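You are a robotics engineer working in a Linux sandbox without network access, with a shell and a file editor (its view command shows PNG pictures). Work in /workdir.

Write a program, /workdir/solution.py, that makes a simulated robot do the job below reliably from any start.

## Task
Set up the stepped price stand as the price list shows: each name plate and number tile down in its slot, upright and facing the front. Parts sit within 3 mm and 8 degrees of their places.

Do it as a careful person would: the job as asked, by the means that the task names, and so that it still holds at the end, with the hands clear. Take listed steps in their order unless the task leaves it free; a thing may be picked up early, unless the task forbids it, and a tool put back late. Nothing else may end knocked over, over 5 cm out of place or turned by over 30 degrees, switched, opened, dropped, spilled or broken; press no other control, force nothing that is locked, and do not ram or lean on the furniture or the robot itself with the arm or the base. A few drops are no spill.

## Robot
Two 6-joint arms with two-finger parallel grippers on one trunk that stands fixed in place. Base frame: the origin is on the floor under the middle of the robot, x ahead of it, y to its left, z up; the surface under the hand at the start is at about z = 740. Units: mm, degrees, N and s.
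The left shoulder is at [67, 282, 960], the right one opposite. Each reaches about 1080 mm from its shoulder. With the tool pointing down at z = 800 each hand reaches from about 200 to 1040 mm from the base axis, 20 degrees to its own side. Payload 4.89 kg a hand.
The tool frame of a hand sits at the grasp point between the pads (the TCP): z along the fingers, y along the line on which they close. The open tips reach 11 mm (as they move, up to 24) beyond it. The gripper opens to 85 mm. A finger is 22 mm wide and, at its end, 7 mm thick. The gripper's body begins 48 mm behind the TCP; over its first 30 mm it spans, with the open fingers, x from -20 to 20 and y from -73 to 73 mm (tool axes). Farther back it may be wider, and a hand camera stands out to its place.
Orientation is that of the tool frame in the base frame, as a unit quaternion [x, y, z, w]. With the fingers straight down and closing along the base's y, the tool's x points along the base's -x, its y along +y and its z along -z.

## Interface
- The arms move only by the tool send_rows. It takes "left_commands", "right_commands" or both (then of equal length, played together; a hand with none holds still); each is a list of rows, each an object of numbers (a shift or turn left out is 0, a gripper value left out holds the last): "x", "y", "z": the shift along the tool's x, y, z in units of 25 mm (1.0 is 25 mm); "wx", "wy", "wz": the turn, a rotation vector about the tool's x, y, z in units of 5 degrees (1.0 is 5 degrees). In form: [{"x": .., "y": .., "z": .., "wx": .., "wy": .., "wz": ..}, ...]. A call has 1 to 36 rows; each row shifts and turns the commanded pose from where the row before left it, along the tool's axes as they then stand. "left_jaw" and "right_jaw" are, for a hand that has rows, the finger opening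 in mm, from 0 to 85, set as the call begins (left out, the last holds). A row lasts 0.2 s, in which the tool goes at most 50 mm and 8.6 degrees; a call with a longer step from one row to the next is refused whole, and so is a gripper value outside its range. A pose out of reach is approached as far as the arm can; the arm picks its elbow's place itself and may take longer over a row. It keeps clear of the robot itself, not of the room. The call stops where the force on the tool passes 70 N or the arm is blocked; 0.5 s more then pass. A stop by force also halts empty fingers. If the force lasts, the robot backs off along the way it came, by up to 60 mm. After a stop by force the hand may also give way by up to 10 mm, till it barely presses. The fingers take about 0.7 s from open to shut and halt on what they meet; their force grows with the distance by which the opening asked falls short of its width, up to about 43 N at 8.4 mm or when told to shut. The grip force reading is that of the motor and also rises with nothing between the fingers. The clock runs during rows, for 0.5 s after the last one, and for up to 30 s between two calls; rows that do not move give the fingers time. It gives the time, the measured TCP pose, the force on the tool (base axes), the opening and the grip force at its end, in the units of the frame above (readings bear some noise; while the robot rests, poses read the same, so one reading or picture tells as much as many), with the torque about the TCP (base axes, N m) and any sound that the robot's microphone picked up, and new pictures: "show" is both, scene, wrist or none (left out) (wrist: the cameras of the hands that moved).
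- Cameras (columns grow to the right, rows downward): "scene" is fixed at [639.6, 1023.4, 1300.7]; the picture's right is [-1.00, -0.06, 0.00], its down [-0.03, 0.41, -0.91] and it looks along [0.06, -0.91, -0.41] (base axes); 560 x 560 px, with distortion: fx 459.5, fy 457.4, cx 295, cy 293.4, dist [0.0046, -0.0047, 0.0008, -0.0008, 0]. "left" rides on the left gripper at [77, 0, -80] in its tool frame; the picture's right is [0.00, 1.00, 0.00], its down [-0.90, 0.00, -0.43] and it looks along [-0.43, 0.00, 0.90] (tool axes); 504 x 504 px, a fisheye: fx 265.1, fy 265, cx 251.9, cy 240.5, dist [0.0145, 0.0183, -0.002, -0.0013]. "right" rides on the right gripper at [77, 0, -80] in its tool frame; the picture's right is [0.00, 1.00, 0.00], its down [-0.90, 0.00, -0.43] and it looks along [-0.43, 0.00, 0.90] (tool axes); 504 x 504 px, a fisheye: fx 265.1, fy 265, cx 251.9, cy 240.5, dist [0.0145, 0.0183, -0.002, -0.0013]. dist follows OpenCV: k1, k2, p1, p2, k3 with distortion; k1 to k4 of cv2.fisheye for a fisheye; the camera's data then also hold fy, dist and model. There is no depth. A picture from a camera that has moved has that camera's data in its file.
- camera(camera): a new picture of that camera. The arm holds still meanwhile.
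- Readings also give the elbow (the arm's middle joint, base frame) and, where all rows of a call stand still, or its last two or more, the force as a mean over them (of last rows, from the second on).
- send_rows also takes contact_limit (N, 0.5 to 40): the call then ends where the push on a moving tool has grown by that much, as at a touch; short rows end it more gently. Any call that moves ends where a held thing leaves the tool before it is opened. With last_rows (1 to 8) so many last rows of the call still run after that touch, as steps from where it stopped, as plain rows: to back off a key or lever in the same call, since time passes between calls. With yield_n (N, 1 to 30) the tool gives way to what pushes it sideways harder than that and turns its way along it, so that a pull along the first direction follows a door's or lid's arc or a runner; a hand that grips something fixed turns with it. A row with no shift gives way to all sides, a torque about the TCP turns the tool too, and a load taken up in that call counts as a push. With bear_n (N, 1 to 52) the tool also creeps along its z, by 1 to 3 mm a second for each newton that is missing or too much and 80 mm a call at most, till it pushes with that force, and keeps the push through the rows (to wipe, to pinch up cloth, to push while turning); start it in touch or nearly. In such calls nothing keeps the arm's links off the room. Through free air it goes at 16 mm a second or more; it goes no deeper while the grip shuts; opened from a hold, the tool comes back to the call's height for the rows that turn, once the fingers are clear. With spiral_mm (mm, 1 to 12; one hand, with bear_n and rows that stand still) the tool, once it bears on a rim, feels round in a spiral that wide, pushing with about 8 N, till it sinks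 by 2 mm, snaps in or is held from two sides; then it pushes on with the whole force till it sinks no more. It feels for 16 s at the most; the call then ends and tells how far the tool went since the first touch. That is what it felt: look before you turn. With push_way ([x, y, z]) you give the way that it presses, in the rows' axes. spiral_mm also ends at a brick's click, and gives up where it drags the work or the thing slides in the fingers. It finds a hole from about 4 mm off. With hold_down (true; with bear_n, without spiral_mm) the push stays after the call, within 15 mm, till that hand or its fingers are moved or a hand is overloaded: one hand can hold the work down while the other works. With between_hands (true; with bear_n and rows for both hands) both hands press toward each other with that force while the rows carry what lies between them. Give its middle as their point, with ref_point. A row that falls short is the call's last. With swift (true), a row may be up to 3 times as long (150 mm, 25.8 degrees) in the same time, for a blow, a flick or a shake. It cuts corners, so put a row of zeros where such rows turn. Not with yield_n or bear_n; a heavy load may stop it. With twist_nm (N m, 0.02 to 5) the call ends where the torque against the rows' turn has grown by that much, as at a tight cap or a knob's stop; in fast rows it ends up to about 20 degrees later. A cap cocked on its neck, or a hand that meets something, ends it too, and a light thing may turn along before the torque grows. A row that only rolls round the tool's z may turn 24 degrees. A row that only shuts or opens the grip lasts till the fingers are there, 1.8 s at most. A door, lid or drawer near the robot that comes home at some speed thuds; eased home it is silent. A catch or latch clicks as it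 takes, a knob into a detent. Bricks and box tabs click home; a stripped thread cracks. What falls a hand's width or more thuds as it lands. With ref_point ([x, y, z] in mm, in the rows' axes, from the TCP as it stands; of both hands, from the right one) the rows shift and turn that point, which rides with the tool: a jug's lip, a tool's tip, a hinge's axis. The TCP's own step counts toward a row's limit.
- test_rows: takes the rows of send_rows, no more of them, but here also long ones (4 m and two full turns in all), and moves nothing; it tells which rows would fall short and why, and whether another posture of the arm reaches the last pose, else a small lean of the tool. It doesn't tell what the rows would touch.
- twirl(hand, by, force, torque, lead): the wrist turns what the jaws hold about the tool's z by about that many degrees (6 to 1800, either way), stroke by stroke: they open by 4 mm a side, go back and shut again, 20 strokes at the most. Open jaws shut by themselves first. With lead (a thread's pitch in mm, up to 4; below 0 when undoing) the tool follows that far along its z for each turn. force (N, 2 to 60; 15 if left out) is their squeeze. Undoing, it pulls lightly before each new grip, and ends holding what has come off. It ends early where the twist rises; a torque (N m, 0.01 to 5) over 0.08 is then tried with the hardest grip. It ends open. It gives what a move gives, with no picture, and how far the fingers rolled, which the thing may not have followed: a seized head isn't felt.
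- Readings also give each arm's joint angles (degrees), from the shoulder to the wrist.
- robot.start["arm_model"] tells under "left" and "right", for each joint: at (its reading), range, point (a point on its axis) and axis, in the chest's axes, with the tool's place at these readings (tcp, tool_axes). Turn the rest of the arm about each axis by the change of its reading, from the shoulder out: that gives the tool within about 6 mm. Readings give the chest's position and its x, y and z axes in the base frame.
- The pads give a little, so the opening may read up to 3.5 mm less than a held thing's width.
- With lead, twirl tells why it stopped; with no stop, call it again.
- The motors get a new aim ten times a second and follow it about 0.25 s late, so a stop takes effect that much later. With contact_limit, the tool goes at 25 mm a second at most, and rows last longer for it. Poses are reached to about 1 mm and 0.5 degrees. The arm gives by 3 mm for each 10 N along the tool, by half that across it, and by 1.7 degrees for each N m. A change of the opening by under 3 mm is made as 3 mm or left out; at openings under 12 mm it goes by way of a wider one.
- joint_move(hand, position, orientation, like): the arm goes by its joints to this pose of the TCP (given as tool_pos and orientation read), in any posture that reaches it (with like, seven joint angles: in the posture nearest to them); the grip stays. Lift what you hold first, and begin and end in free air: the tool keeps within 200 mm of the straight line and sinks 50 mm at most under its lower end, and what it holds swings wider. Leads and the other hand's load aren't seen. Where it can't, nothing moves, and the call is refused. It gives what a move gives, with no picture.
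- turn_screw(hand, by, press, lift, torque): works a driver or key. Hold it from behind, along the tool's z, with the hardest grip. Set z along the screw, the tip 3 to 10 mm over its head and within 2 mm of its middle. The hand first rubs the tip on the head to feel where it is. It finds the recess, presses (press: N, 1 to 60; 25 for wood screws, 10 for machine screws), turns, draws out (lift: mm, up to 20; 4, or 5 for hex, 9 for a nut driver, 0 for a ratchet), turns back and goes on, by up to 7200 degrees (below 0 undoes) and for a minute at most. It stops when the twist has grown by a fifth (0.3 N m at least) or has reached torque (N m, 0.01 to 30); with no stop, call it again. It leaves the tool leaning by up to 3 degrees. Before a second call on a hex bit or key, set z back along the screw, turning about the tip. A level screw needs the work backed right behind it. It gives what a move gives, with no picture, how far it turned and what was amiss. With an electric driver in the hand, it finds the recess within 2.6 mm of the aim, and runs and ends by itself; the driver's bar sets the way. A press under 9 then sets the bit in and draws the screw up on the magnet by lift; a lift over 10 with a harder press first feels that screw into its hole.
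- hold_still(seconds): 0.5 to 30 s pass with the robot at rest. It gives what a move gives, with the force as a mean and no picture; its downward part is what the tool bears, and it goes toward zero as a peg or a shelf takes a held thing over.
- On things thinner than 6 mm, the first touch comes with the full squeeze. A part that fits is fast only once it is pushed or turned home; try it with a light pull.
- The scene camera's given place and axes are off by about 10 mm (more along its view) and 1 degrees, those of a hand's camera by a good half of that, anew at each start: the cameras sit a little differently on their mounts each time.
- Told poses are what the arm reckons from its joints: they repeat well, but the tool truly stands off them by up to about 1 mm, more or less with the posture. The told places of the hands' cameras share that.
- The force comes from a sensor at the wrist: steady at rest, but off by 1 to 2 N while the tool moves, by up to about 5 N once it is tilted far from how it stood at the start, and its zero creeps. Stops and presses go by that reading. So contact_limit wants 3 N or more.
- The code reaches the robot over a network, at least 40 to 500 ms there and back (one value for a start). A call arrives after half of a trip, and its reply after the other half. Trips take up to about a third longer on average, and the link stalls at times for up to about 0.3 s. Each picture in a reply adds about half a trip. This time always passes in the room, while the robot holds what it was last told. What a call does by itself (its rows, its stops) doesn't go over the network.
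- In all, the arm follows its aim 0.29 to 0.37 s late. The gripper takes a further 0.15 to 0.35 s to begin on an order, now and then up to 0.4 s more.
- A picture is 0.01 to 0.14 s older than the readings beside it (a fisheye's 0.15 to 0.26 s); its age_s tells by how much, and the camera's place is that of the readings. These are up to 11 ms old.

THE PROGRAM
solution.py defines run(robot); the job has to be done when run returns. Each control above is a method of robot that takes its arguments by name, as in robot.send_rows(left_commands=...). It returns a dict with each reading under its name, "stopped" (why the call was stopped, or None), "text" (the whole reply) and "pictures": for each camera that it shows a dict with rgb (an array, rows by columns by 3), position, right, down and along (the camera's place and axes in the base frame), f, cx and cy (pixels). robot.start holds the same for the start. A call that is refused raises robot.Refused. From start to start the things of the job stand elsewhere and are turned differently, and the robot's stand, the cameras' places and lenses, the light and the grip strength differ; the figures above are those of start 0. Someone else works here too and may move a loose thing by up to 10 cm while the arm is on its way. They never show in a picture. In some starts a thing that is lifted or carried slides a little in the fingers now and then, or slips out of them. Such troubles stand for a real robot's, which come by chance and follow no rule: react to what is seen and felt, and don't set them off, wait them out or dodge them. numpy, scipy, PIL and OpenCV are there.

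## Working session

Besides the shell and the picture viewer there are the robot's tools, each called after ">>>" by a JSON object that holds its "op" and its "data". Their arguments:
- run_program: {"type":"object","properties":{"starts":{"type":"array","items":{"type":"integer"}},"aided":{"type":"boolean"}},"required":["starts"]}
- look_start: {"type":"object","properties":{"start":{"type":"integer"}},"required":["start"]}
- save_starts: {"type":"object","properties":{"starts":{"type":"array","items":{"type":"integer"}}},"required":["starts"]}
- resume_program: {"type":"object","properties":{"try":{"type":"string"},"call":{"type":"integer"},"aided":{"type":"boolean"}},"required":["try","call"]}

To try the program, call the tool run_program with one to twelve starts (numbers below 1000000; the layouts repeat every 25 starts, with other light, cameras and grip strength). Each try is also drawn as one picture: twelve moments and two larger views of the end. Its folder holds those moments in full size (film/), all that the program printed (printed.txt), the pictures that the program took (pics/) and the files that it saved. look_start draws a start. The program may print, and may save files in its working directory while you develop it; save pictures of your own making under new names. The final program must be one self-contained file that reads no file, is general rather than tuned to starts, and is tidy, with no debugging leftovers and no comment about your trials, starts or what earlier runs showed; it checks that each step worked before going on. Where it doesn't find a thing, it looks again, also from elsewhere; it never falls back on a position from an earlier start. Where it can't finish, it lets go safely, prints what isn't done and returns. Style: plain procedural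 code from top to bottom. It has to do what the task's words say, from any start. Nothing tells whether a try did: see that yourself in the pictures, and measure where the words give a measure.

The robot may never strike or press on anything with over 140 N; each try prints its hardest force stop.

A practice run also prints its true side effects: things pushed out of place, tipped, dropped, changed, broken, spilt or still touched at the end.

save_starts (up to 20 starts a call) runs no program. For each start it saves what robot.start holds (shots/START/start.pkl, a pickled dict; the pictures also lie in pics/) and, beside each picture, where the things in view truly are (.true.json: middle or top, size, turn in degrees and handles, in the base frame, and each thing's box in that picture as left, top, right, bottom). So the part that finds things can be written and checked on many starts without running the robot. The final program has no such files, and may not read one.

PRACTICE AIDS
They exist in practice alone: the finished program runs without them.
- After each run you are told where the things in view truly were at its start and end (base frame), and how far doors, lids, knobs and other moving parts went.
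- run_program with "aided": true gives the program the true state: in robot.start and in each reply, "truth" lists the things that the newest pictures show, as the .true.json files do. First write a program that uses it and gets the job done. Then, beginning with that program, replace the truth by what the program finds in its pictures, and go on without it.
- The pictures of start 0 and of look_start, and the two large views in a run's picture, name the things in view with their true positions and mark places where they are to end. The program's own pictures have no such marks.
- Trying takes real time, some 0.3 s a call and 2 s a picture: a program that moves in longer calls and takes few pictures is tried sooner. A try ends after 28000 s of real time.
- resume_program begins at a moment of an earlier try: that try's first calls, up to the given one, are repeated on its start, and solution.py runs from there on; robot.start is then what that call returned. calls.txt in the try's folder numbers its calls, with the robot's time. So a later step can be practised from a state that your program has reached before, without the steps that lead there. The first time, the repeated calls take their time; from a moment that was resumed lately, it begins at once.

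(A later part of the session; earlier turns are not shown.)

```bash
cd /workdir && sed -n 620,1120p solution.py
```

```text
        merit = np.where(maps["taken"][(colour, *inside)], -0.1, contrast - 0.15)
        scores[first:first + 2000] += np.bincount(pose, merit * shown, len(seen))
    return scores


def distinct(poses, scores, count, distance):
    """The best poses that differ from each other by that distance or by a good turn."""
    chosen = []
    scores = scores.copy()
    while len(chosen) < count and np.isfinite(scores.max()):
        best = poses[scores.argmax()]
        chosen.append(best)
        near = norm(poses[:, :3, 3] - best[:3, 3], axis=1) < distance
        scores[near & (np.sum(poses[:, :3, :3] * best[:3, :3], axis=(1, 2)) > 2.85)] = -np.inf
    return np.array(chosen)


def climb(world, all_maps, edges, poses, freedom, gaps):
    """Improve each pose by random steps of freedom times the gap; gives the poses, best first."""
    for gap in gaps:
        steps = world["random"].normal(size=(len(poses), 40, 6)) * freedom * gap
        steps *= np.linspace(0, 1.3, 40)[:, None]
        tried = poses[:, None] @ frame(steps[..., :3], steps[..., 3:])
        scores = outline_scores(all_maps, edges, tried.reshape(-1, 4, 4), gap).reshape(len(poses), -1)
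        poses = tried[np.arange(len(poses)), scores.argmax(1)]
    return distinct(poses, scores.max(1), len(poses), 3 * gaps[-1])


def guess_fixture(world, views, fixture, centre, radius, headings):
    """Likely poses of the stand, a rack or the list within radius of centre, best first."""
    fixture["local"] = None
    all_maps = [search_maps(world, view) for view in views]
    edges = np.vstack([fixture["edges"]] + [moved_edges(part["local"], part["edges"][::3])
                                            for part in parts_in(fixture)])
    edges = edges[edges[:, 14] < 0]
    bold = edges[edges[:, 12] == edges[0, 12]]
    grid = centre[:2, None] + np.arange(-radius, radius + 1, 30) + world["random"].uniform(-15, 15, (2, 1))
    places = np.array([(x, y, TABLE) for x, y in itertools.product(*grid)])
    places = places[(places[:, 0] > 200) & (norm(places[:, :2] - centre[:2], axis=1) <= radius)]
    for other in world["fixtures"]:
        if is_located(other):
            places = places[norm(places - other["local"][:3, 3], axis=1) > 150]
    poses = (frame(places)[:, None] @ turned(2, headings)).reshape(-1, 4, 4)
    poses = distinct(poses, outline_scores(all_maps, bold[::3], poses, 20), 16, 70)
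    poses = climb(world, all_maps, bold, poses, (0.7, 0.7, 0, 0, 0, 0.3), (16, 12, 10))
    return climb(world, all_maps, edges, poses, (0.7, 0.7, 0, 0, 0, 0.3), (8, 6, 5, 5))


# ---------------------------------------------------------------- moving

def note_readings(world, reply):
    for arm in world["arms"]:
        name = arm["name"]
        turn = Rotation.from_quat(reply[name + "_orientation"]).as_rotvec(degrees=True)
        arm.update(local=frame(reply[name + "_tool_pos"], turn), jaw=np.clip(reply[name + "_gripper_width"], 0, OPEN))
        if arm["part"] is not None and arm["jaw"] < 2.5:
            print(f"A {arm['part']['name']} slipped out of the {name} hand.")
            give_up_for_lost(arm["part"])
            arm["part"] = None


def give_up_for_lost(part):
    part.update(last_seen=pose_of(part)[:3, 3], trust=0.0)
    attach(part, None, None)


def line(start, end, step):
    """Poses after start up to end, at most step mm apart."""
    change = twist(inv(start) @ end)
    count = int(max(norm(change[:3]) / step, norm(change[3:]) / 7)) + 1
    return blend(start, end, np.arange(1, count + 1) / count)


def send(world, arm, poses, jaw=None, **options):
    """Take the tool through the poses, one row for each, till the robot stops. Gives the last reply."""
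    if jaw is not None:
        options[arm["name"] + "_jaw"] = float(jaw)
    for first in range(0, len(poses), 36):
        rows = []
        for pose in poses[first:first + 36]:
            change = twist(inv(arm["aim"]) @ pose) / (25, 25, 25, 5, 5, 5)
            rows.append(dict(zip(("x", "y", "z", "wx", "wy", "wz"), change.round(5).tolist())))
            arm["aim"] = pose
        reply = world["robot"].send_rows(**{arm["name"] + "_commands": rows}, **options)
        note_readings(world, reply)
        strayed = reply["stopped"] or "bear_n" in options or norm(twist(inv(arm["aim"]) @ arm["local"])) > 6
        arm["aim"] = blend(arm["aim"], arm["local"], 1.0 if strayed else 0.2)
        if reply["stopped"]:
            break
    return reply


def take_view(world, arm):
    """A picture from where the hand is, once it has settled."""
    reply = send(world, arm, [arm["aim"]] * 2, show="wrist")
    return make_view(world, arm, reply["pictures"][arm["name"]])


def fences(world):
    """Walls that keep the hands from going far beyond the things, into the unseen room."""
    located = [fixture for fixture in world["fixtures"] if is_located(fixture)]
    if len(located) < len(world["fixtures"]):
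        return []
    points = np.vstack([apply(fixture["local"], fixture["edges"][:, :3]) for fixture in located])
    shoulders = np.array([arm["base"] for arm in world["arms"]])
    walls = []
    for side in on_table(world["racks"][0]["local"]) @ turned(2, [0, 90, 180, 270]):
        limit = apply(inv(side), points)[:, 0].max() + 110
        if apply(inv(side), shoulders)[:, 0].max() + 600 < limit:
            walls.append(side @ box((limit + 200, 0, 0), (200, 2000, 2000)))
    return walls


def leeway(world):
    """The room that the stand could take up if someone shifted it, as a list of boxes."""
    stand = world["stand"]
    return [stand["local"] @ box((0, 0, 0), (252, 190, 145))] if is_located(stand) else []


def obstacles_for(world, arm, without=None):
    boxes, colours = known_boxes(world, without)
    other = next(each for each in world["arms"] if each is not arm)
    trunk = box((0, 0, 520), (120, 160, 520))
    return np.concatenate([grown(boxes, np.where(colours == UNKNOWN, 10, 0)), [trunk, *fences(world)],
                           grown(arm_boxes(other, other["park"]), 20)])


def free_poses(arm, tools, shape, obstacles, margin, reach=SPARE_REACH):
    """Which tool poses are in reach, with the links and the shape (boxes in the tool frame) clear of obstacles."""
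    if not len(tools):
        return np.zeros(0, bool)
    spare, _, links = solve_arm(arm, tools)
    free = spare > reach
    free[free] = clearance(links[free, 1:], obstacles, 10) >= 10
    free[free] = clearance(tools[free, None] @ shape, obstacles, margin) >= margin
    return free


def lifted_to(arm, pose, height):
    """The pose raised to that height, and drawn toward the shoulder as far as the reach asks."""
    inward = unit((arm["base"] - pose[:3, 3]) * (1, 1, 0))
    poses = frame(np.outer(np.arange(0, 200, 10), inward) + UP * max(0.0, height - pose[2, 3])) @ pose
    return poses[np.argmax(solve_arm(arm, poses)[0] > SPARE_REACH / 2)]


def find_route(world, arm, goal):
    """A way to the goal that rises, crosses clear of everything, if need be in a bow, and sinks; None if none does."""
    start, part = arm["aim"], arm["part"]
    obstacles = obstacles_for(world, arm, part)
    hand = hand_boxes(arm["jaw"], 1.0)
    load = np.zeros((0, 4, 4)) if part is None else part["local"] @ part["boxes"]
    low, high = sorted((start[2, 3], goal[2, 3]))
    bows = np.vstack([np.zeros(3), 70 * compass(60), 160 * compass(90)])
    detours = itertools.product(bows, np.r_[high:TABLE + 650:20, low:high:60])
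    for bow, height in sorted(detours, key=lambda detour: 1.5 * norm(detour[0]) + abs(detour[1] - high)):
        ends = np.array([lifted_to(arm, pose, height) for pose in (start, goal)])
        places, angles = ends[:, :3, 3], solve_arm(arm, ends)[1]
        length = norm(places[1] - places[0]) + 2 * norm(bow)
        count = int(max(length / 35, np.abs(angles[1] - angles[0]).sum() / 8)) + 1
        share = np.arange(1, count + 1)[:, None] / count
        crossing = wrist_pose(*(each[0] + share * (each[1] - each[0]) for each in (places, angles)))
        crossing[:, :3, 3] += bow * np.sin(np.pi * share)
        rise, sink = line(start, ends[0], 25), line(ends[1], goal, 25)
        if (free_poses(arm, crossing[:-1], np.r_[hand, grown(load, 12)], [*obstacles, *leeway(world)], 20, 0).all()
                and free_poses(arm, rise, hand, obstacles, 0, 0).all()
                and free_poses(arm, sink, np.r_[hand, grown(load, 2)], obstacles, 0, 0).all()):
            return np.concatenate([rise, crossing, sink])
    return None


def travel(world, arm, goal):
    """Move the hand to the goal, with the other arm parked. Gives False if it doesn't get there."""
    for other in world["arms"]:
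        if other is not arm:
            park(world, other)
    route = find_route(world, arm, goal)
    if route is None:
        return False
    arm["parked"] = False
    return not send(world, arm, route)["stopped"]


def park(world, arm):
    if not arm["parked"]:
        route = find_route(world, arm, arm["park"])
        if route is None or send(world, arm, route)["stopped"]:
            raise RuntimeError(f"the {arm['name']} arm can't get out of the way")
        arm["parked"] = True


def look_at(world, points, offset, arms=None, roll=None, lowest=TABLE):
    """A view of the points from as near to their middle plus offset as a hand gets.

    roll asks for an angle of the wrist's last joint, lowest for a least height of the tool.
    """
    random, count = world["random"], 20000
    strays = random.normal(size=(count, 3)) * random.uniform(0, 0.7, (count, 1)) ** 2
    leans = random.normal(size=(count, 3)) * (20, 20, 0)
    tools = frame(turn=leans) @ pointing_down((0, 0, 0), random.uniform(-180, 180, count))
    tools[:, :3, 3] = points.mean(0) + offset + strays * norm(offset) - tools[:, :3, :3] @ CAMERA_PLACE
    rays = unit(apply(inv(tools @ camera_mount()), points[::len(points) // 24 + 1]))
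    missed = (rays[..., 2] < 0.66) | (rays[..., 1] > 0.07)
    costs = 250 * norm(strays, axis=1) + 0.4 * norm(leans, axis=1) + 200 * missed.mean(1) - 60 * rays[..., 2].mean(1)
    choices = []
    for arm in arms or [arm for arm in world["arms"] if arm["part"] is not None] or world["arms"]:
        spare, angles, _ = solve_arm(arm, np.concatenate([tools, [arm["aim"]]]))
        turning = 0.06 * np.abs(angles[:-1, 3] - angles[-1, 3]) if roll is None else np.abs(angles[:-1, 3] - roll)
        total = np.where((spare[:-1] > SPARE_REACH) & (tools[:, 2, 3] > lowest), costs + turning, np.inf)
        best = np.argsort(total)[:400]
        best = best[free_poses(arm, tools[best], hand_boxes(OPEN, 1.0), obstacles_for(world, arm), 40)]
        choices += [(total[index] + 80 * arm["parked"], tools[index], arm) for index in best[:4]]
    for cost, tool, arm in sorted(choices, key=lambda choice: choice[0]):
        if np.isfinite(cost) and travel(world, arm, tool):
            if arm["part"] is None and arm["jaw"] < OPEN - 5:
                send(world, arm, [arm["aim"]], jaw=OPEN)
            return take_view(world, arm)
    raise RuntimeError("no hand gets to a place to look from")


# ---------------------------------------------------------------- finding the things

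def outline_points(body):
    return apply(pose_of(body), body["edges"][:, :3])


def confidence(world, views, fixture, tolerance=1.5):
    """How well the views bear out a fixture and the parts in it; 0 if they show too little of it."""
    shares = [agreement(world, views, [fixture], tolerance, max(20, len(open_edges(fixture)) / 6))]
    if len(parts_in(fixture)) > 2:
        shares.append(agreement(world, views, parts_in(fixture), tolerance, 10 + 4 * len(parts_in(fixture))))
    return min((share for share in shares if share is not None), default=0.0)


def recognise(world, view, fixture, centre, radius, headings):
    """Fit a fixture to a close view that shows it within radius of centre. Gives False if it isn't there."""
    results = [(0.6, None, view["told"])]
    for _ in range(3):
        for pose in guess_fixture(world, [view], fixture, centre, radius, headings)[:8]:
            fixture["local"], view["local"] = pose, view["told"]
            fit(world, [view], [fixture] + parts_in(fixture), [standing(fixture, 30), wobbling(view)], ROUGH_TO_FINE)
            results.append((confidence(world, [view], fixture), on_table(fixture["local"]), view["local"]))
        score, fixture["local"], view["local"] = max(results, key=lambda result: result[0])
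        if score > 0.85:
            break
    return is_located(fixture)


def locate(world, views, fixture):
    """Seek a fixture in the views, and try the likeliest places with a look from a safe height."""
    headings, tried = np.arange(0, 360, 15), []
    for guess in guess_fixture(world, views, fixture, np.array([500, 0]), 1000, headings):
        place = guess[:3, 3]
        if len(tried) < 3 and all(norm(place - other) > 120 for other in tried):
            tried.append(place)
            offset = 420 * UP - place * (0.2, 0.2, 0)
            views.append(look_at(world, apply(guess, fixture["edges"][:, :3]), offset, lowest=TABLE + 330))
            if recognise(world, views[-1], fixture, place, 120, headings):
                return


def find_fixtures(world):
    """Look over the table, from more and more places, till the list, the racks and the stand are found."""
    views = [take_view(world, arm) for arm in world["arms"]]
    for tilt, arm in itertools.product((15, 30, 0), world["arms"]):
        for outward_shift in (-280, 270):
            place = arm["base"] + (550, arm["side"] * outward_shift, 240)
            if travel(world, arm, pointing_down(place, 180, tilt)):
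                views.append(take_view(world, arm))
        for fixture in world["fixtures"]:
            if not is_located(fixture):
                locate(world, views, fixture)
        if all(is_located(fixture) for fixture in world["fixtures"]):
            return
    missing = [fixture["name"] for fixture in world["fixtures"] if not is_located(fixture)]
    raise RuntimeError("can't find the " + " and the ".join(missing))


def find_again(world, fixture):
    """Find a fixture that may have been moved, looking from higher and higher up. Gives how far it has moved."""
    before, fixture["local"] = fixture["local"], None
    points = apply(before, fixture["edges"][:, :3])
    for height, roll in ((330, None), (420, -90), (420, 90), (500, 0)):
        offset = height * UP - before[:3, 3] * (0.12, 0.12, 0)
        view = look_at(world, points, offset, roll=roll, lowest=max(TABLE + 250, points[:, 2].max() + 110))
        if recognise(world, view, fixture, before[:3, 3], height / 2, yaw_of(before) + np.arange(-45, 46, 15)):
            return norm(outline_points(fixture) - points, axis=1).max()
    fixture["local"] = before
    raise RuntimeError(f"can't find the {fixture['name']} again")


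def holders_in_place(world, view, nearest=None):
    """Refit the holder nearest to the hand, and check the others. If one was moved, find it and give False."""
    for holder in reversed(world["holders"]):
        before = holder["local"]
        if holder is nearest:
            fit(world, [view], [holder] + parts_in(holder), [standing(holder, 2)], (7, 5, 3, 2, 1.5))
        tolerance, least, needed = (2.0, 10, 0.6) if holder is nearest else (4.0, 120, 0.4)
        share = agreement(world, [view], [holder] + parts_in(holder), tolerance, least)
        if share is not None and share < (0.15 if holder["just_found"] else needed):
            holder["local"] = before
            holder["just_found"] = find_again(world, holder) < 4
            return False
    return True


def calibrate(world, arm):
    """Find how the hand's camera sits on its mount, from views of the nearest holders with the wrist turned round."""
    holders = sorted(world["holders"], key=lambda holder: abs(norm(holder["local"][:2, 3] - arm["base"][:2]) - 550))
    for _ in range(2):
        arm["calibrated"] = True
        views = [look_at(world, outline_points(holders[number]), 290 * UP, [arm], roll)
                 for number, roll in ((0, -140), (0, -50), (1, -10), (0, 50), (0, 140))]
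        unknowns = [standing(fixture, 10) for fixture in world["fixtures"]] + [wobbling(view) for view in views]
        unknowns.append((arm["mount"], camera_mount(), spread(5, 5, 5, 0.6, 0.6, 0.6)))
        fit(world, views, located_bodies(world), unknowns, (16, 12) + ROUGH_TO_FINE)
        if confidence(world, views, holders[0]) > 0.65:
            return
        arm["calibrated"], arm["mount"]["local"] = False, camera_mount()
        for holder in holders:
            find_again(world, holder)
    raise RuntimeError(f"the {arm['name']} camera's views don't agree with each other")


# ---------------------------------------------------------------- reading

def flat_picture(world, views, pose, half, body, least=0.93):
    """The green channel of a rectangle (x right, y up) at 1 px a mm, and which of its pixels aren't hidden.

    It comes from the view that shows it largest, and is None if no view shows the least share of it.
    """
    x, y = np.meshgrid(np.arange(2 - half[0], half[0] - 1.9), np.arange(half[1] - 2, 1.9 - half[1], -1))
    points = apply(pose, np.stack([x, y, 0 * x], axis=-1))
    result, largest = (None, None), 0.0
    for view in views:
        sight = camera_of(view)[:3, 3] - pose[:3, 3]
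        shown = unhidden(world, view, points.reshape(-1, 3), body).reshape(x.shape)
        size = shown.mean() * (sight @ pose[:3, 2] - 0.25 * norm(sight)) / norm(sight) ** 3
        if size > largest and shown.mean() > least:
            result, largest = (sample(view["rgb"], project(view, points))[..., 1], shown), size
    return result


def ink_in(picture):
    """How much darker than the paper around it each pixel is."""
    paper = cv2.morphologyEx(cv2.GaussianBlur(picture, (0, 0), 0.8), cv2.MORPH_CLOSE, np.ones((13, 13)))
    return np.maximum(0.96 - (picture + 1) / (paper + 1), 0)


def ink_on(world, views, part):
    """The print on the upper piece of a part's front; None if no view shows it."""
    picture, _ = flat_picture(world, views, pose_of(part) @ frame((0, -3, 8), (90, 0, 0)), (part["size"][0], 18), part)
    return None if picture is None else ink_in(picture)


def is_printed(ink):
    return ink is not None and (ink > 0.15).mean() > 0.05


def likeness(ink, other, scales):
    """Best squared correlation of one print, shifted and enlarged by any of the scales, with another."""
    if not is_printed(ink) or not is_printed(other):
        return 0.0
    field = cv2.GaussianBlur(np.pad(other, 20), (0, 0), 0.7)
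    patterns = [cv2.GaussianBlur(cv2.resize(ink, None, fx=scale, fy=scale), (0, 0), 0.9) for scale in scales]
    best = max(cv2.matchTemplate(field, pattern, cv2.TM_CCORR).max() / norm(pattern) for pattern in patterns)
    return (best / norm(field)) ** 2


def slant(fixture, round_number, distance):
    """Offset for a look at a fixture's front, from another side at each round_number."""
    side = fixture["local"] @ turned(2, (0, 25, -25)[round_number % 3])
    return side[:3, :3] @ unit(np.array([0, -1, 1.1])) * distance


def read_rack(world, rack, round_number):
    """Note the print of each part in the rack, and with it which side is the rack's front."""
    parts = parts_in(rack)
    if round_number == 0 and rack["local"][:3, 1] @ rack["local"][:3, 3] < 0:
        rack["local"] = rack["local"] @ turned(2, 180)
    for _ in range(2):
        views = [look_at(world, np.vstack([outline_points(part) for part in row]), slant(rack, round_number, 200))
                 for row in np.reshape(parts, (len(RACK_ROWS), -1))]
        fit(world, views, [rack] + parts, [standing(rack, 5)] + [wobbling(view) for view in views], ROUGH_TO_FINE)
        if (agreement(world, views, parts, 2.5) or 0) < 0.5:
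            find_again(world, rack)
            return
        for part in parts:
            part["ink"] = ink_on(world, views, part)
        if sum(is_printed(part["ink"]) for part in parts) > len(parts) / 3:
            return
        rack["local"] = rack["local"] @ turned(2, 180)


def read_list(world, round_number):
    """The print in each filled cell of the list, as {number of the stand's slot: ink}; None if not all show."""
    sheet = world["list"]
    corners = [apply(pose, np.outer((-1, 1), (*half, 0))) for pose, half in sheet["cells"]]
    views, unread = [], corners[::len(STAND_COLUMNS)]
    for rise in (0, 0, 70, 150):
        offset = slant(sheet, round_number, 240) + rise * UP
        views.append(look_at(world, apply(sheet["local"], np.vstack(unread)), offset))
        fit(world, views, [sheet], [standing(sheet, 10)] + [wobbling(view) for view in views], ROUGH_TO_FINE)
        if confidence(world, views, sheet, 2.5) < 0.5:
            find_again(world, sheet)
            return None
        pictures = [flat_picture(world, views, sheet["local"] @ pose, half, sheet)[0] for pose, half in sheet["cells"]]
        unread = [points for points, picture in zip(corners, pictures) if picture is None]
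        if not unread:
            contrasts = np.array([np.ptp(np.percentile(picture, (4, 80))) for picture in pictures])
            filled = np.flatnonzero(contrasts > 0.2 * np.median(contrasts))
            return {number: ink_in(pictures[number]) for number in filled}
    return None


def read_jobs(world):
    """Which part belongs in which slot, as (part, slot). A spare part belongs where it is."""
    slots, parts = world["stand"]["slots"], world["parts"]
    for round_number in range(4):
        for rack in reversed(world["racks"]):
            read_rack(world, rack, round_number)
        cells = read_list(world, round_number)
        if cells:
            scales = np.arange(1.05, 1.45, 0.015)
            scores = np.array([[likeness(part["ink"], ink, scales) if part["size"] == slots[number]["size"] else -1.0
                                for part in parts] for number, ink in cells.items()])
            rows, columns = linear_sum_assignment(scores, maximize=True)
            if np.all(scores[rows, columns] > np.maximum(0.7, scores.max(1) - 0.1)):
                jobs = [(parts[column], slots[number]) for number, column in zip(cells, columns)]
                return jobs + [(part, part["slot"]) for column, part in enumerate(parts) if column not in columns]
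    raise RuntimeError("can't match the parts with the price list")


# ---------------------------------------------------------------- planning grips

def make_grasps(size):
    """Ways to hold a part: the tool's poses in the part's frame, the widths held, the pad areas used, and costs."""
    def anchors(half):
        return (-9, -2, 2, 9) if half < 5 else np.linspace(7 - half, half - 7, int(half // 8) * 2 + 1)

    pad = np.array([(x, 0, -z) for x in np.arange(-10, 11, 2) for z in np.arange(1, 37, 2)])
    found = []
    for closing in (np.eye(4), turned(2, 90), turned(0, 90)):
        half = np.abs(size @ closing[:3, :3]).round()
        width, by_faces = 2 * half[1], half[1] == size[1]
        if width + SLACK > OPEN:
            continue
        places = frame([(x, 0, z) for x in anchors(half[0]) for z in anchors(half[2])])
        turns = (turned(1, np.arange(0, 360, 15))[:, None] @ turned(2, [0, 180])).reshape(-1, 4, 4)
        corners = frame([(0, 0, 0)] if by_faces else [(-11, 0, 0), (11, 0, 0)])
        tips = (closing @ places[:, None, None] @ turns[:, None] @ corners).reshape(-1, 4, 4)
        points = apply(tips, pad)
        touching = np.all(np.abs(points) + 0.01 < size, axis=-1)
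        area = 4.0 * touching.sum(1)
        lever = norm((points * touching[..., None]).sum(1), axis=1) / np.maximum(touching.sum(1), 1)
        tools = tips @ frame((0, 0, -tip_reach(width)))
        good = (area > (110 if by_faces else 18)) & ~touching[:, pad[:, 2] < -34].any(1)
        good[good] = clearance(tools[good, None] @ hand_boxes(width + SLACK), [box((0, 0, 0), size)], 3) >= 3
        cost = 300 / np.sqrt(area[good]) + 0.2 * lever[good] + (0 if by_faces else 20)
        found.append((tools[good], np.full(good.sum(), width), area[good], cost))
    return dict(zip(("pose", "width", "area", "cost"), map(np.concatenate, zip(*found))))


def is_firm(grasps, part):
    """Which grasps hold the part well enough to push it into the stand."""
    return (grasps["width"] == 2 * part["size"][1]) & (grasps["area"] > 220)


def backed(tools, distance):
    """Tool pose(s) drawn back from a grip, as steeply as the pads' plane lets them."""
    closing = tools[..., :3, 1]
    return frame(distance * unit(UP - closing * closing[..., 2:])) @ tools


def grasp_costs(world, arm, part, place, most_lean=48):
    """What each grasp costs with the part at this pose; inf where the hand can't get in and out."""
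    grasps, obstacles = world["grasps"][part["size"]], obstacles_for(world, arm, part)
    tools = place @ grasps["pose"]
    lean = np.degrees(np.arccos(np.clip(-tools[:, 2, 2], -1, 1)))
    costs = np.where(lean < most_lean, grasps["cost"] / 2 + lean ** 2 / 100, np.inf)
    for width in np.unique(grasps["width"]):
        opened, shut = hand_boxes(width + SLACK, 1.0), hand_boxes(width, 1.0)
        for poses, shape, margin, price in ((tools, shut, 0, np.inf), (tools, opened, 0, np.inf),
                                            (raised(tools, HOVER), shut, 0, np.inf),
                                            *((backed(tools, way), opened, 0, np.inf) for way in (15, 35, HOVER)),
                                            (tools, opened, 3, 10.0)):
            left = np.flatnonzero(np.isfinite(costs) & (grasps["width"] == width))
            costs[left[~free_poses(arm, poses[left], shape, obstacles, margin)]] += price
    return costs + 0.02 * np.abs(solve_arm(arm, tools)[1][:, 3])


def grasp_of(world, part, number):
    return {key: values[number] for key, values in world["grasps"][part["size"]].items()}


def make_rest(parent, local, slot=None):
    """A rest is a node where a part can be put down, on a surface or depth mm deep in a slot."""
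    return {"parent": parent, "local": local, "slot": slot, "depth": 0.0 if slot is None else slot["depth"]}


def height_over(part, rest):
    return pose_of(part)[2, 3] - pose_of(rest)[2, 3]
```

```bash
cd /workdir && sed -n 1120,1440p solution.py
```

```text
    return pose_of(part)[2, 3] - pose_of(rest)[2, 3]


def free_slots(holders, part):
    return [slot for holder in holders for slot in holder["slots"] if slot["part"] is None or slot["part"] is part]


def slot_rests(holders, part):
    """All the ways in which a part can stand in the holders' empty slots."""
    rests = []
    for slot, facing, quarter in itertools.product(free_slots(holders, part), (0, 180), (0, 90, 180, 270)):
        wide, high = part["size"][::-2] if quarter % 180 else part["size"][::2]
        if wide <= slot["size"][0]:
            local = slot["local"] @ frame((high - slot["size"][2]) * UP, facing * UP) @ turned(1, quarter)
            rests.append(make_rest(slot["parent"], local, slot))
    return rests


def is_clear(world, part, rest):
    """Whether nothing lies in the way of a part that is lowered to the rest."""
    margin = 8 if rest["slot"] is None else 0
    above = raised(pose_of(rest), rest["depth"] + margin + 1) @ part["boxes"]
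    return clearance(above[None], known_boxes(world, part)[0], margin)[0] >= margin


def spare_rests(world, part):
    """Where a part can wait for a new grip: in an empty rack slot any way round, or lying flat on top of one."""
    rests = slot_rests(world["racks"], part)
    for slot, tilt, heading in itertools.product(free_slots(world["racks"], part), (90, 270), (0, 90, 180, 270)):
        height = slot["depth"] + part["size"][1] - slot["size"][2]
        rests.append(make_rest(slot["parent"], slot["local"] @ frame(height * UP, heading * UP) @ turned(0, tilt)))
    return [rest for rest in rests if is_clear(world, part, rest)]


def plan_move(world, part, slot, misses):
    """The first move, as (arm, grasp, rest), of a short chain that brings the part into the slot; None if none does.

    misses holds (arm, tool pose) of grips that came to nothing; grips like them cost more.
    """
    rests = [make_rest(part["parent"], part["noted"]), make_rest(slot["parent"], slot["local"], slot)]
    rests += spare_rests(world, part)
    poses = np.array([pose_of(rest) for rest in rests])
    remaining = 1 + np.arccos(np.clip(poses[:, 2, 2], -1, 1)) / 1.5 + [0.5 * (not rest["slot"]) for rest in rests]
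    remaining[1] = 0
    grasps = world["grasps"][part["size"]]
    costs, reached = {}, {0: None}
    queue = [(1 + remaining[target], 1, 0, target) for target in range(1, len(rests))]
    heapq.heapify(queue)
    while queue and len(costs) < 150:
        _, steps, origin, target = heapq.heappop(queue)
        if target in reached:
            continue
        for number in {origin, target} - set(costs):
            costs[number] = np.array([grasp_costs(world, arm, part, poses[number])
                                      + 5 * arm["parked"] + 10 * (not arm["calibrated"]) for arm in world["arms"]])
            for arm, tool in misses * (number == 0):
                alike = np.sum((poses[0] @ grasps["pose"])[:, :3, :3] * tool[:3, :3], axis=(1, 2)) > 2.6
                costs[0] += np.outer([each is arm for each in world["arms"]], 4 + 8 * alike)
        costs[1][:, ~is_firm(grasps, part)] = np.inf
        if np.isinf(costs[0]).all() or np.isinf(costs[1]).all():
            return None
        total = costs[origin] + costs[target]
        if np.isfinite(total.min()):
            arm, grasp = np.unravel_index(total.argmin(), total.shape)
            reached[target] = reached[origin] or (world["arms"][arm], grasp_of(world, part, grasp), rests[target])
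            if target == 1:
                return reached[target]
            for onward in range(1, len(rests)):
                way = norm(poses[onward, :3, 3] - poses[target, :3, 3]) / 2000
                heapq.heappush(queue, (steps + 0.6 + remaining[onward] + way, steps + 1, target, onward))
    return None


# ---------------------------------------------------------------- checking parts, and finding lost ones

def rested(world, part, poses):
    """The poses raised or lowered till the part lies on what is under it."""
    points = apply(poses, part["edges"][::2, :3])
    footprint = 0.9 * points[..., :2] + 0.1 * poses[:, None, :2, 3]
    corner = footprint.min((0, 1))
    cells = np.rint((footprint - corner) / 3).astype(int)
    x, y = 3 * np.indices(cells.max((0, 1)) + 1)
    sky = 1e5
    rays = np.stack([x, y, 0 * x - sky], axis=-1).reshape(-1, 3) / sky
    drops = ray_hits(np.r_[corner, TABLE + sky], rays, known_boxes(world, part)[0]).min(0).reshape(x.shape)
    ground = TABLE + sky - drops[cells[..., 0], cells[..., 1]]
    return frame(np.outer((ground - points[..., 2]).max(1), UP)) @ poses


def settle(world, part):
    """Note a loose part as standing in the slot, or lying flat on the surface, that its pose nearly fits."""
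    pose = pose_of(part)
    for rest, flip in itertools.product(slot_rests(world["holders"], part), FLIPS):
        miss = twist(inv(pose_of(rest) @ flip) @ pose)
        if norm(miss[:3]) < 3.5 and abs(height_over(part, rest)) < 2 and norm(miss[3:]) < 8:
            attach(part, rest["parent"], rest["local"] @ flip, rest["slot"])
            return
    tilt = np.degrees(np.cross(pose[:3, 1], UP)) * np.sign(pose[2, 1])
    flat = rested(world, part, frame(pose[:3, 3], [tilt]) @ frame(-pose[:3, 3]) @ pose)[0]
    if norm(outline_points(part) - apply(flat, part["edges"][:, :3]), axis=1).max() < 4:
        pose = flat
    attach(part, None, pose)
    for holder in world["holders"]:
        if clearance((pose @ part["boxes"])[None], holder["local"] @ holder["boxes"], 3) < 3:
            attach(part, holder, inv(holder["local"]) @ pose)


def part_in_place(world, views, part):
    """Refit a resting part, within the play of its slot, and tell whether it is there."""
    doubt = spread(2, 0.1, 2, 0.1, 2, 0.1) if abs(part["noted"][2, 1]) > 0.999 else spread(1, 1, 1, 1, 1, 1)
    if part["slot"] is not None:
        axes = block_diag(*[(inv(part["noted"]) @ part["slot"]["local"])[:3, :3]] * 2)
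        leaning = np.array([0, -1.0, 0, 3.0, 0, 0])
        play = 1.0 if part["slot"]["size"] == part["size"] else 2.0
        doubt = axes @ (spread(play, 0.3, 0.1, 0.3, 0.1, 0.2) + np.outer(leaning, leaning)) @ axes.T
    fit(world, views, [part], [(part, part["noted"], doubt)], (9, 6, 4, 3, 2))
    share = agreement(world, views, [part], 2.0)
    strayed = norm(twist(inv(part["noted"]) @ part["local"])[:3]) > 5
    return not strayed and (share is None or share > (0.65 if len(views) > 2 else 0.5))


def print_shown(world, views, part, flip, ink):
    """Near 1 if the views show this print on the flipped part's front, near -1 if they show none, 0 if it's hidden."""
    face = pose_of(part) @ flip @ frame((0, -3, 0), (90, 0, 0))
    picture, shown = flat_picture(world, views, face, part["size"][::2], part, 0.1)
    if picture is None or not is_printed(ink):
        return 0.0
    shown = cv2.erode(np.uint8(shown), np.ones((3, 3)))
    known = cv2.GaussianBlur(np.pad(ink, ((0, len(picture) - len(ink)), (0, 0))), (0, 0), 1.1)
    seen = shown * cv2.GaussianBlur(shown * ink_in(picture), (0, 0), 1.1)
    shifted = [shown * np.roll(known, shift, (0, 1)) for shift in itertools.product(range(-3, 4), repeat=2)]
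    match = max(np.sum(seen * each) / (max(norm(seen), 0.35 * norm(each)) * norm(each) + 1e-9) for each in shifted)
    return (2 * match ** 2 - 1) * np.sum(shown * known ** 2) / np.sum(known ** 2)


def identify(world, views, part):
    """Tell by the print which way round a part is, and trade places if it is really another of the unsure parts."""
    pose, fitted = pose_of(part), part["local"]
    toppled = unit((pose[:3, 3] - part["last_seen"]) * (1, 1, 0) + 10 * UP)
    choices = []
    for other, flip in itertools.product(world["parts"], FLIPS):
        if other is part or (other["size"] == part["size"] and not is_sure(other)):
            trust = part["trust"] * (other is part and np.trace(flip) == 4) + 0.05 * toppled @ (pose @ flip)[:3, 2]
            trust -= 0 if is_sure(other) else norm(pose[:2, 3] - other["last_seen"][:2]) / 5000
            choices.append((print_shown(world, views, part, flip, other["ink"]) + trust, other, flip))
    score, other, flip = max(choices, key=lambda choice: choice[0])
    here, there = (part["parent"], part["noted"] @ flip, part["slot"]), (other["parent"], other["noted"], other["slot"])
    attach(other, None, None)
    attach(part, *there)
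    attach(other, *here)
    part["trust"] = 0.0
    other.update(local=fitted @ flip, trust=np.clip(score, 0.15, FULL_TRUST))


def look_around(world, place, holder, offset, bearings):
    """Views of a place, from the offset (in the holder's axes) turned by each bearing that a hand gets to."""
    points = place + np.array([(x, y, 0) for x in (-0.3, 0.3) for y in (-0.3, 0.3)]) * offset[2]
    views = []
    for side in on_table(holder["local"]) @ turned(2, bearings):
        with contextlib.suppress(RuntimeError):
            views.append(look_at(world, points, side[:3, :3] @ offset))
            holders_in_place(world, views[-1])
    if views:
        fit(world, views, located_bodies(world), [wobbling(view) for view in views], (5, 3, 2, 1.5))
    return views


def check_parts(world, views, place, radius):
    """Give up for lost the parts near a place that the views don't bear out. Gives the other ones there."""
    near = [part for part in world["parts"] if is_located(part) and norm(pose_of(part)[:2, 3] - place[:2]) < radius]
    for part in near:
        if not part_in_place(world, views, part) and print_shown(world, views, part, np.eye(4), part["ink"]) < 0.75:
            give_up_for_lost(part)
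    return [part for part in near if is_located(part)]


def guess_part(world, views, part, centre, radius):
    """Likely poses, best first, of a part that lies, leans or stands within radius of centre."""
    random, count = world["random"], 50000
    all_maps = [search_maps(world, view) for view in views]
    best = np.reshape([pose_of(rest) for rest in slot_rests(world["holders"], part)], (-1, 4, 4))
    best = best[norm(best[:, :2, 3] - centre[:2], axis=1) < radius]
    places = centre + random.uniform(-radius, radius, (count, 3))
    for kept in (300, 100, 100):
        tilts = np.clip(random.uniform(-30, 170, count), 0, 90)
        turns = turned(2, random.uniform(0, 360, count)) @ turned(0, tilts) @ turned(1, 90 * (np.arange(count) % 2))
        poses = np.concatenate([best, rested(world, part, frame(places) @ turns)])
        best = distinct(poses, outline_scores(all_maps, part["edges"][::2], poses, 3), kept, 8)
        places = best[(random.random(count) ** 2 * len(best)).astype(int), :3, 3] + random.normal(0, 10, (count, 3))
    freedom = (0.6, 0.6, 0.6, 2, 2, 2)
    best = climb(world, all_maps, part["edges"], best, freedom, (3, 3, 3, 2.5, 2.5))[:24]
    return climb(world, all_maps, part["edges"], best, freedom, (2.5, 2.5, 2, 2, 2, 1.5, 1.5, 1.5))


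def seek_part(world, views, part, centre, radius):
    """Fit a part afresh to views that show it within radius of centre. Gives False if it isn't there."""
    attach(part, None, None)
    boxes, results = known_boxes(world)[0], [(0.5, None)]
    for pose in guess_part(world, views, part, centre, radius)[:10]:
        part["local"] = pose
        fit(world, views, [part], [(part, pose, spread(3, 3, 3, 8, 8, 8))], (4, 3, 3, 2, 2, 1.5))
        if clearance(box(part["local"][:3, 3], (0.1, 0.1, 0.1))[None, None], boxes, 1) > 0:
            shown = sum(len(visible_edges(world, view, [part])[0]) for view in views) / len(part["edges"])
            share = np.mean([agreement(world, views, [part], tolerance) or 0.0 for tolerance in (1.0, 2.0)])
            results.append((share * shown / (shown + 0.2), part["local"]))
    part["local"] = max(results, key=lambda result: result[0])[1]
    if is_located(part):
        settle(world, part)
        part_in_place(world, views, part)
    return is_located(part)


def search_places(world, first):
    """Places that cover the holders and the table round them, from the first one outward."""
    places = np.vstack([holder["local"][:3, 3] + radius * compass(30)
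                        for holder in world["holders"] for radius in (0, 110, 220)])
    chosen = [first]
    for place in places[np.argsort(norm(places - first, axis=1))]:
        if place[0] > 250 and all(norm(place[:2] - other[:2]) > 210 for other in chosen):
            chosen.append(place)
    return chosen[1:]


def find_part(world, part):
    """Look for a lost part, and for any that it knocked, where it was last seen and then farther and farther off."""
    stand, sides = world["stand"], np.arange(0, 360, 90)
    places = [part["last_seen"]] * 2 + search_places(world, part["last_seen"])
    for number, place in enumerate(np.array(places) * (1, 1, 0) + (TABLE + 30) * UP):
        views = look_around(world, place, stand, (0, -120, 290), sides + 45 * number)
        check_parts(world, views, place, 180)
        for size in (TILE, PLATE):
            parts = [each for each in world["parts"] if each["size"] == size]
            while lost := next((each for each in parts if not is_located(each)), None):
                if not seek_part(world, views, lost, place, 180):
                    break
                spot = pose_of(lost)[:3, 3]
                close = views + look_around(world, spot, stand, (0, -130, 170), sides + 45 * (number + 1))
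                if not seek_part(world, close, lost, spot, 30):
                    break
                identify(world, close, lost)
        if is_located(part):
            return True
    return False


def inspect(world, holder, centre, radius, bearings):
    """Check from a slant the places and the print of the parts within radius of a point on a holder."""
    views = look_around(world, apply(holder["local"], centre)[0], holder, (0, -125, 140), bearings)
    for part in check_parts(world, views, apply(holder["local"], centre)[0], radius):
        if is_located(part):
            identify(world, views, part)


# ---------------------------------------------------------------- handling

def approach(world, arm, goal, holder):
    """Go to a pose over the holder, with a look before sinking near the stand. Gives the view from there, or None."""
    stops = [goal]
    if goal[2, 3] < TABLE + 210 and clearance((goal @ hand_boxes(arm["jaw"]))[None], leeway(world), 20) < 20:
        stops.insert(0, lifted_to(arm, goal, TABLE + 230))
    for stop in stops:
        if not travel(world, arm, stop):
            return None
        view = take_view(world, arm)
        if not holders_in_place(world, view, holder):
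            return None
    for each in world["holders"]:
        each["just_found"] = False
    return view


def measure_in_hand(world, view, part):
    """Fit the held part to the view, which shows it edge on. Gives True if it still sits as it was gripped."""
    gripped = part["noted"]
    axes = block_diag(gripped[:3, :3], gripped[:3, :3])
    down = unit(-part["parent"]["local"][2, :3] * (1, 0, 1))
    results = [(0.4, gripped)]
    for slide in np.arange(0, 31, 3.0):
        expected = part["local"] = frame(slide * down) @ gripped
        doubt = spread(0.5 + slide / 15, 0.3, 0.5 + slide / 15, 0.3, 0.5 + slide / 6, 0.3)
        doubt[:3, :3] += 9 * np.outer(down, down)
        fit(world, [view], [part], [(part, expected, axes.T @ doubt @ axes)], (5, 3, 2, 1.5))
        results.append(((agreement(world, [view], [part], 1.0) or 0.0) - slide / 300, part["local"]))
    score, part["local"] = max(results, key=lambda result: result[0])
    return score > 0.75 and norm(part["local"][:3, 3] - gripped[:3, 3]) < 3


def feel_in_hand(world, part, rest):
    """Touch the slot's rim with the held part, and find the slide and turn that fit both the touch and a view."""
    arm, gripped = part["parent"], part["noted"]
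    on_rim = frame(rest["depth"] * UP - 7 * rest["parent"]["local"][:3, 1]) @ pose_of(rest)
    top, bottom = (raised(on_rim @ inv(gripped), height) for height in (HOVER - rest["depth"], -5))
    way = np.concatenate([line(arm["aim"], top, 4), line(top, bottom, 2.5)])
    touched, tool = send(world, arm, way, contact_limit=5)["stopped"], arm["local"]
    send(world, arm, line(arm["aim"], raised(arm["aim"], 15), 8))
    view = take_view(world, arm)
    if not touched or arm["part"] is None:
        return
    downs = -blend(pose_of(arm["origin"]) @ inv(gripped), tool, np.linspace(0, 1, 3))[:, 2, :3] * (1, 0, 1)
    slips = np.array([(*slide * unit(down), 0, turn, 0) for down in np.unique(downs.round(1), axis=0)
                      for slide in range(32) for turn in range(-16, 17) if abs(turn) <= 1.5 * slide])
    poses = frame(gripped[:3, 3] + slips[:, :3], slips[:, 3:]) @ frame(-gripped[:3, 3]) @ gripped
    poses[:, 1, 3] = part["local"][1, 3]
    lowest = [apply(pose, part["edges"][:, :3])[..., 2].min(-1) for pose in (tool @ poses, raised(on_rim, 0.4))]
    scores = -0.05 * (lowest[0] - lowest[1]) ** 2 - np.abs(slips).sum(1) / 400
    likeliest = np.argsort(-scores)[:150]
    for number in likeliest:
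        part["local"] = poses[number]
        scores[number] += np.mean([agreement(world, [view], [part], tolerance) or 0.0 for tolerance in (0.7, 1.5, 3)])
    part["local"] = poses[likeliest[scores[likeliest].argmax()]]


def let_go(world, arm):
    """Open the fingers from a grip and draw them back."""
    arm["part"] = None
    send(world, arm, [arm["aim"]], jaw=arm["grasp"]["width"] + SLACK)
    send(world, arm, line(arm["aim"], backed(arm["aim"], HOVER), 16))


def grip(world, arm, part, grasp):
    """Look at the part from just above it, go down and shut the fingers on it. Gives True if they hold it."""
```

```bash
cd /workdir && sed -n 1440,1735p solution.py
```

```text
    """Look at the part from just above it, go down and shut the fingers on it. Gives True if they hold it."""
    if not arm["calibrated"]:
        calibrate(world, arm)
    arm["grasp"] = grasp
    send(world, arm, [arm["aim"]], jaw=grasp["width"] + SLACK)
    view = approach(world, arm, backed(pose_of(part) @ grasp["pose"], HOVER), part["parent"])
    if view is None:
        return False
    if part_in_place(world, [view], part):
        tool = pose_of(part) @ grasp["pose"]
        near = backed(tool, HOVER - 12)
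        send(world, arm, np.concatenate([line(arm["aim"], near, 5), line(near, tool, 5)]), contact_limit=10)
        if norm(arm["local"][:3, 3] - tool[:3, 3]) < 4:
            send(world, arm, [arm["aim"]], jaw=0)
            if abs(arm["jaw"] - grasp["width"]) < 3.6:
                # The pads square and centre the part, but along them it stays where it stood.
                held = inv(grasp["pose"])
                held[[0, 2], 3] = (inv(arm["local"]) @ pose_of(part))[[0, 2], 3]
                arm.update(part=part, origin=make_rest(part["parent"], part["noted"], part["slot"]))
                attach(part, arm, held)
                return True
        let_go(world, arm)
    give_up_for_lost(part)
    return False


def put_down(world, arm, rest):
    """Carry the held part to the rest, feel it home and let go. Gives False if it is still held or got lost."""
    part = arm["part"]
    failures = 0
    for _ in range(6):
        if arm["part"] is None:
            break
        view = approach(world, arm, raised(pose_of(rest) @ inv(part["local"]), HOVER), rest["parent"])
        if view is None or arm["part"] is None:
            continue
        slid = arm["grasp"]["width"] == 2 * part["size"][1] and not measure_in_hand(world, view, part)
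        if rest["depth"] and (slid or failures):
            feel_in_hand(world, part, rest)
            if arm["part"] is None:
                break
        tool, unslid = pose_of(rest) @ inv([part["local"], part["noted"]])
        if not failures and norm(tool[:3, 3] - unslid[:3, 3]) > 4:
            print(f"A {part['name']} slid in the fingers.")
        above = raised(tool, max(height_over(part, rest) - 8, rest["depth"] + 10))
        below = raised(tool, min(unslid[2, 3] - tool[2, 3], 0) - 2)
        send(world, arm, np.concatenate([line(arm["aim"], above, 4), line(above, below, 4)]), contact_limit=12)
        if arm["part"] is not None and rest["depth"] and 4 < height_over(part, rest) < rest["depth"] + 8:
            send(world, arm, [arm["aim"]] * 3, bear_n=8, spiral_mm=4, push_way=(-arm["aim"][2, :3]).tolist())
        # A part that sticks again and again is left standing in the slot's mouth, to be seen and gripped anew.
        enough = max(3 + rest["depth"] / 3, (rest["depth"] - 3) * (failures > 1))
        if arm["part"] is not None and height_over(part, rest) < enough:
            attach(part, rest["parent"], rest["local"], rest["slot"])
            let_go(world, arm)
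            return True
        failures += 1
    return False


def free_hand(world, arm):
    """Put a part that is still held back where it came from, or else down on what is under it."""
    if arm["part"] is not None:
        with contextlib.suppress(RuntimeError):
            put_down(world, arm, arm["origin"])
    if arm["part"] is not None:
        way = outline_points(arm["part"])[:, 2].min() - TABLE
        send(world, arm, line(arm["aim"], raised(arm["aim"], -way), 4), contact_limit=6)
    if arm["part"] is not None:
        give_up_for_lost(arm["part"])
        let_go(world, arm)


def home_of(holder):
    """Where a holder stood before it was first drawn near."""
    return on_table(holder["local"]) if holder["home"] is None else holder["home"]


def way_home(holder):
    return 0.0 if holder["home"] is None else norm(holder["local"][:2, 3] - holder["home"][:2, 3])


def slide_cost(world, holder, goal):
    """The more, the nearer a holder comes to the other things on its way to the goal; inf if it would hit one."""
    others = [fixture["local"] @ fixture["boxes"] for fixture in world["fixtures"] if fixture is not holder]
    way = np.concatenate([[home_of(holder), holder["local"]], line(holder["local"], goal, 10)])
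    gaps = clearance(way[:, None] @ holder["boxes"], np.concatenate(others), 12)
    return 3 * (12 - gaps.min()) if gaps.min() > min(2, gaps[:2].min() - 1) else np.inf


def slide_holder(world, holder, goal):
    """Take a holder by one of the parts in it and slide it to the goal. Gives False if no hand can."""
    start, choices = holder["local"], []
    way = unit(goal[:3, 3] - start[:3, 3])
    for arm, part in itertools.product(world["arms"], parts_in(holder)):
        grasps = world["grasps"][part["size"]]
        lever = np.cross(apply(pose_of(part), grasps["pose"][:, :3, 3]) - start[:3, 3], way)[:, 2]
        total = np.where(grasps["area"] > 400, 0.4 * np.abs(lever) + 20 * arm["parked"], np.inf)
        for pose in (goal, start):
            holder["local"] = pose
            total = total + grasp_costs(world, arm, part, pose_of(part))
        choices.append((total.min(), arm, part, grasp_of(world, part, total.argmin())))
    cost, arm, part, grasp = min(choices, key=lambda choice: choice[0], default=(np.inf, None, None, None))
    if np.isinf(cost + slide_cost(world, holder, goal)):
        return False
    if grip(world, arm, part, grasp):
        start, origin = on_table(holder["local"]), arm["origin"]
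        holder["home"] = home_of(holder)
        send(world, arm, line(arm["aim"], on_table(goal) @ inv(start) @ arm["aim"], 5), contact_limit=30)
        holder["local"] = on_table(arm["local"] @ inv(grasp["pose"]) @ inv(origin["local"]))
        attach(part, holder, origin["local"], origin["slot"])
        let_go(world, arm)
        find_again(world, holder)
    return True


def possible_slides(world, part, node):
    """Slides, as (holder, goal), that bring a part or its slot within the nearest arm's reach, best first."""
    holder, choices = node["parent"], []
    if holder is None:
        return []
    arm, start = min(world["arms"], key=lambda each: norm(each["base"] - pose_of(part)[:3, 3])), holder["local"]
    inward = unit((arm["base"] - start[:3, 3]) * (1, 1, 0))
    for way, length in itertools.product(compass(15), (20, 40, 60, 80, 100)):
        goal = home_of(holder) @ frame(length * way)
        if (goal - start)[:3, 3] @ inward > max(9, length / 4):
            costs = slide_cost(world, holder, goal) + length / 4 + 40 * ~is_firm(world["grasps"][part["size"]], part)
            holder["local"] = goal
            choices.append((np.min(costs + grasp_costs(world, arm, part, pose_of(node))), goal))
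            holder["local"] = start
    choices.sort(key=lambda choice: choice[0])
    return [(holder, goal) for cost, goal in choices[:20:4] if np.isfinite(cost)]


def draw_near(world, part, slot):
    """Slide the part's rack, the stand or both toward the robot, if the part can then be brought to the slot."""
    first = possible_slides(world, part, part)
    second = possible_slides(world, part, slot) if slot["parent"] is not part["parent"] else []
    for slides in [*zip(first), *zip(second), *zip(first, second)]:
        starts = [(holder, holder["local"]) for holder, _ in slides]
        for holder, pose in slides:
            holder["local"] = pose
        helps = plan_move(world, part, slot, []) is not None
        for holder, pose in starts:
            holder["local"] = pose
        if helps and all(slide_holder(world, holder, goal) for holder, goal in slides):
            return True
    return False


def put_holders_back(world):
    """Return each holder that was drawn near, as far as a hand reaches."""
    for share, holder in itertools.product((1.0, 1.0, 0.9, 0.8, 0.65), reversed(world["holders"])):
        if way_home(holder) > 15:
            slide_holder(world, holder, blend(on_table(holder["local"]), holder["home"], share))


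def nudge(world, part):
    """Drag a loose part toward freer ground with the shut finger tips pressed on it. Gives False if no hand can."""
    random, pose, choices = world["random"], pose_of(part), []
    solid, others = pose @ part["boxes"], known_boxes(world, part)[0]
    middle = np.mean([holder["local"][:3, 3] for holder in world["holders"]], axis=0)
    for arm in world["arms"] * 150:
        sky = apply(pose, random.uniform(-0.4, 0.4, (1, 3)) * TILE)[0] + 200 * UP
        spot = sky - ray_hits(sky, -UP[None], solid)[0] * UP
        tool = pointing_down(spot, random.uniform(0, 360), random.normal(0, 15)) @ frame(-tip_reach(0) * UP)
        way = frame(np.outer(np.linspace(0, random.uniform(15, 50), 4), turned(2, random.uniform(0, 360))[:3, 0]))
        tools = np.concatenate([[raised(tool, HOVER)], way @ raised(tool, 2)])
        if free_poses(arm, tools, hand_boxes(0, 1.0), obstacles_for(world, arm, part), 0).all():
            gaps = clearance(raised(way, 4)[:, None] @ solid, others, 0)
            if gaps.min() > gaps[0] - 3:
                cost = min(80, grasp_costs(world, arm, part, rested(world, part, way[-1:] @ pose)[0]).min())
                cost += norm(tools[-1, :3, 3] - middle) / 4 + 100 * tool[2, 2] + 10 * arm["parked"]
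                choices.append((cost, arm, tool, way[-1]))
    if not choices:
        return False
    _, arm, tool, shift = min(choices, key=lambda choice: choice[0])
    if not arm["calibrated"]:
        calibrate(world, arm)
    send(world, arm, [arm["aim"]], jaw=0)
    if approach(world, arm, raised(tool, HOVER), part["parent"]) is not None:
        if send(world, arm, line(arm["aim"], raised(tool, -3), 4), contact_limit=5)["stopped"]:
            send(world, arm, line(arm["aim"], shift @ arm["aim"], 3), bear_n=6, push_way=(-tool[2, :3]).tolist())
        send(world, arm, line(arm["aim"], raised(arm["aim"], HOVER), 16))
        give_up_for_lost(part)
    return True


def is_set(part, slot):
    return part["slot"] is slot and np.allclose(part["noted"], slot["local"], atol=0.01)


def set_part(world, part, slot):
    """Bring a part into its slot from wherever it is, unless no way there is found."""
    misses, nudges = [], 0
    for _ in range(20):
        if (not is_located(part) and not find_part(world, part)) or is_set(part, slot):
            return
        if not is_clear(world, part, make_rest(slot["parent"], slot["local"], slot)):
            return
        move = plan_move(world, part, slot, misses)
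        if move is None:
            if draw_near(world, part, slot):
                continue
            nudges += 1
            if part["slot"] is None and nudges < 3 and nudge(world, part):
                continue
            return
        arm, grasp, rest = move
        misses.append((arm, pose_of(part) @ grasp["pose"]))
        if grip(world, arm, part, grasp):
            misses.clear()
            send(world, arm, line(arm["aim"], raised(arm["aim"], HOVER), 12))
            if put_down(world, arm, rest):
                inspect(world, rest["parent"], rest["local"][:3, 3], 5, [0] if is_sure(part) else [0, 180])
            free_hand(world, arm)


# ---------------------------------------------------------------- the job

def make_world(robot):
    sheet, stand = make_price_list(), make_stand()
    racks = [make_rack("tile", TILE, WHITE, 5, 53.0), make_rack("plate", PLATE, YELLOW, 2, 135.0)]
    world = {"robot": robot, "list": sheet, "stand": stand, "racks": racks, "holders": racks + [stand],
             "fixtures": [sheet] + racks + [stand], "parts": parts_in(racks[0]) + parts_in(racks[1]),
             "arms": [make_arm(robot.start, "left", 1), make_arm(robot.start, "right", -1)],
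             "grasps": {size: make_grasps(size) for size in (TILE, PLATE)}, "random": np.random.default_rng(0)}
    note_readings(world, robot.start)
    for arm in world["arms"]:
        arm["aim"] = arm["local"]
    return world


def attempt(step, world, *arguments):
    """Do a step and give its result; if it can't go on, say why and give None."""
    try:
        return step(world, *arguments)
    except (RuntimeError, world["robot"].Refused) as trouble:
        print("Trouble:", trouble)
        return None


def survey(world):
    """Find the things and read them. Gives the jobs, lower and farther slots first, which leaves the hand room."""
    find_fixtures(world)
    calibrate(world, next(arm for arm in world["arms"] if not arm["parked"]))
    return sorted(read_jobs(world), key=lambda job: (job[1]["local"][2, 3], -norm(pose_of(job[1])[:2, 3])))


def survey_afresh(world):
    """Forget where the things were thought to be, and begin again."""
    for arm in world["arms"]:
        park(world, arm)
    for fixture in world["fixtures"]:
        fixture["local"] = None
    return survey(world)


def inspect_stand(world):
    """Check all that stands in the stand once more, a quarter at a time."""
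    for slots in np.reshape(world["stand"]["slots"], (2, -1)):
        for size, radius in ((PLATE, 40), (TILE, 75)):
            centre = np.mean([slot["local"][:3, 3] for slot in slots if slot["size"] == size], axis=0)
            inspect(world, world["stand"], centre, radius, [0])


def report(world, jobs):
    undone = [] if jobs else ["no part is set"]
    for part, slot in jobs:
        if not (is_set(part, slot) and is_sure(part)):
            number = [each is slot for each in slot["parent"]["slots"]].index(True) + 1
            undone.append(f"the {part['name']} for slot {number} of the {slot['parent']['name']}, from its front left")
    undone += [f"the {holder['name']} isn't back in its place" for holder in world["holders"] if way_home(holder) > 40]
    print("Not done: " + "; ".join(undone) if undone else "The stand shows the price list.")


def run(robot):
    world = make_world(robot)
    jobs = attempt(survey, world) or attempt(survey_afresh, world) or []
    for _ in range(4):
        if all(is_set(part, slot) for part, slot in jobs):
            break
        for size in (PLATE, PLATE, TILE):   # plates get a second chance before tiles stand in the hand's way
            for part, slot in jobs:
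                if part["size"] == size and not is_set(part, slot):
                    attempt(set_part, world, part, slot)
                    for arm in world["arms"]:
                        attempt(free_hand, world, arm)
            attempt(put_holders_back, world)
        attempt(inspect_stand, world)
    for arm in world["arms"]:
        attempt(park, world, arm)
    report(world, jobs)
```

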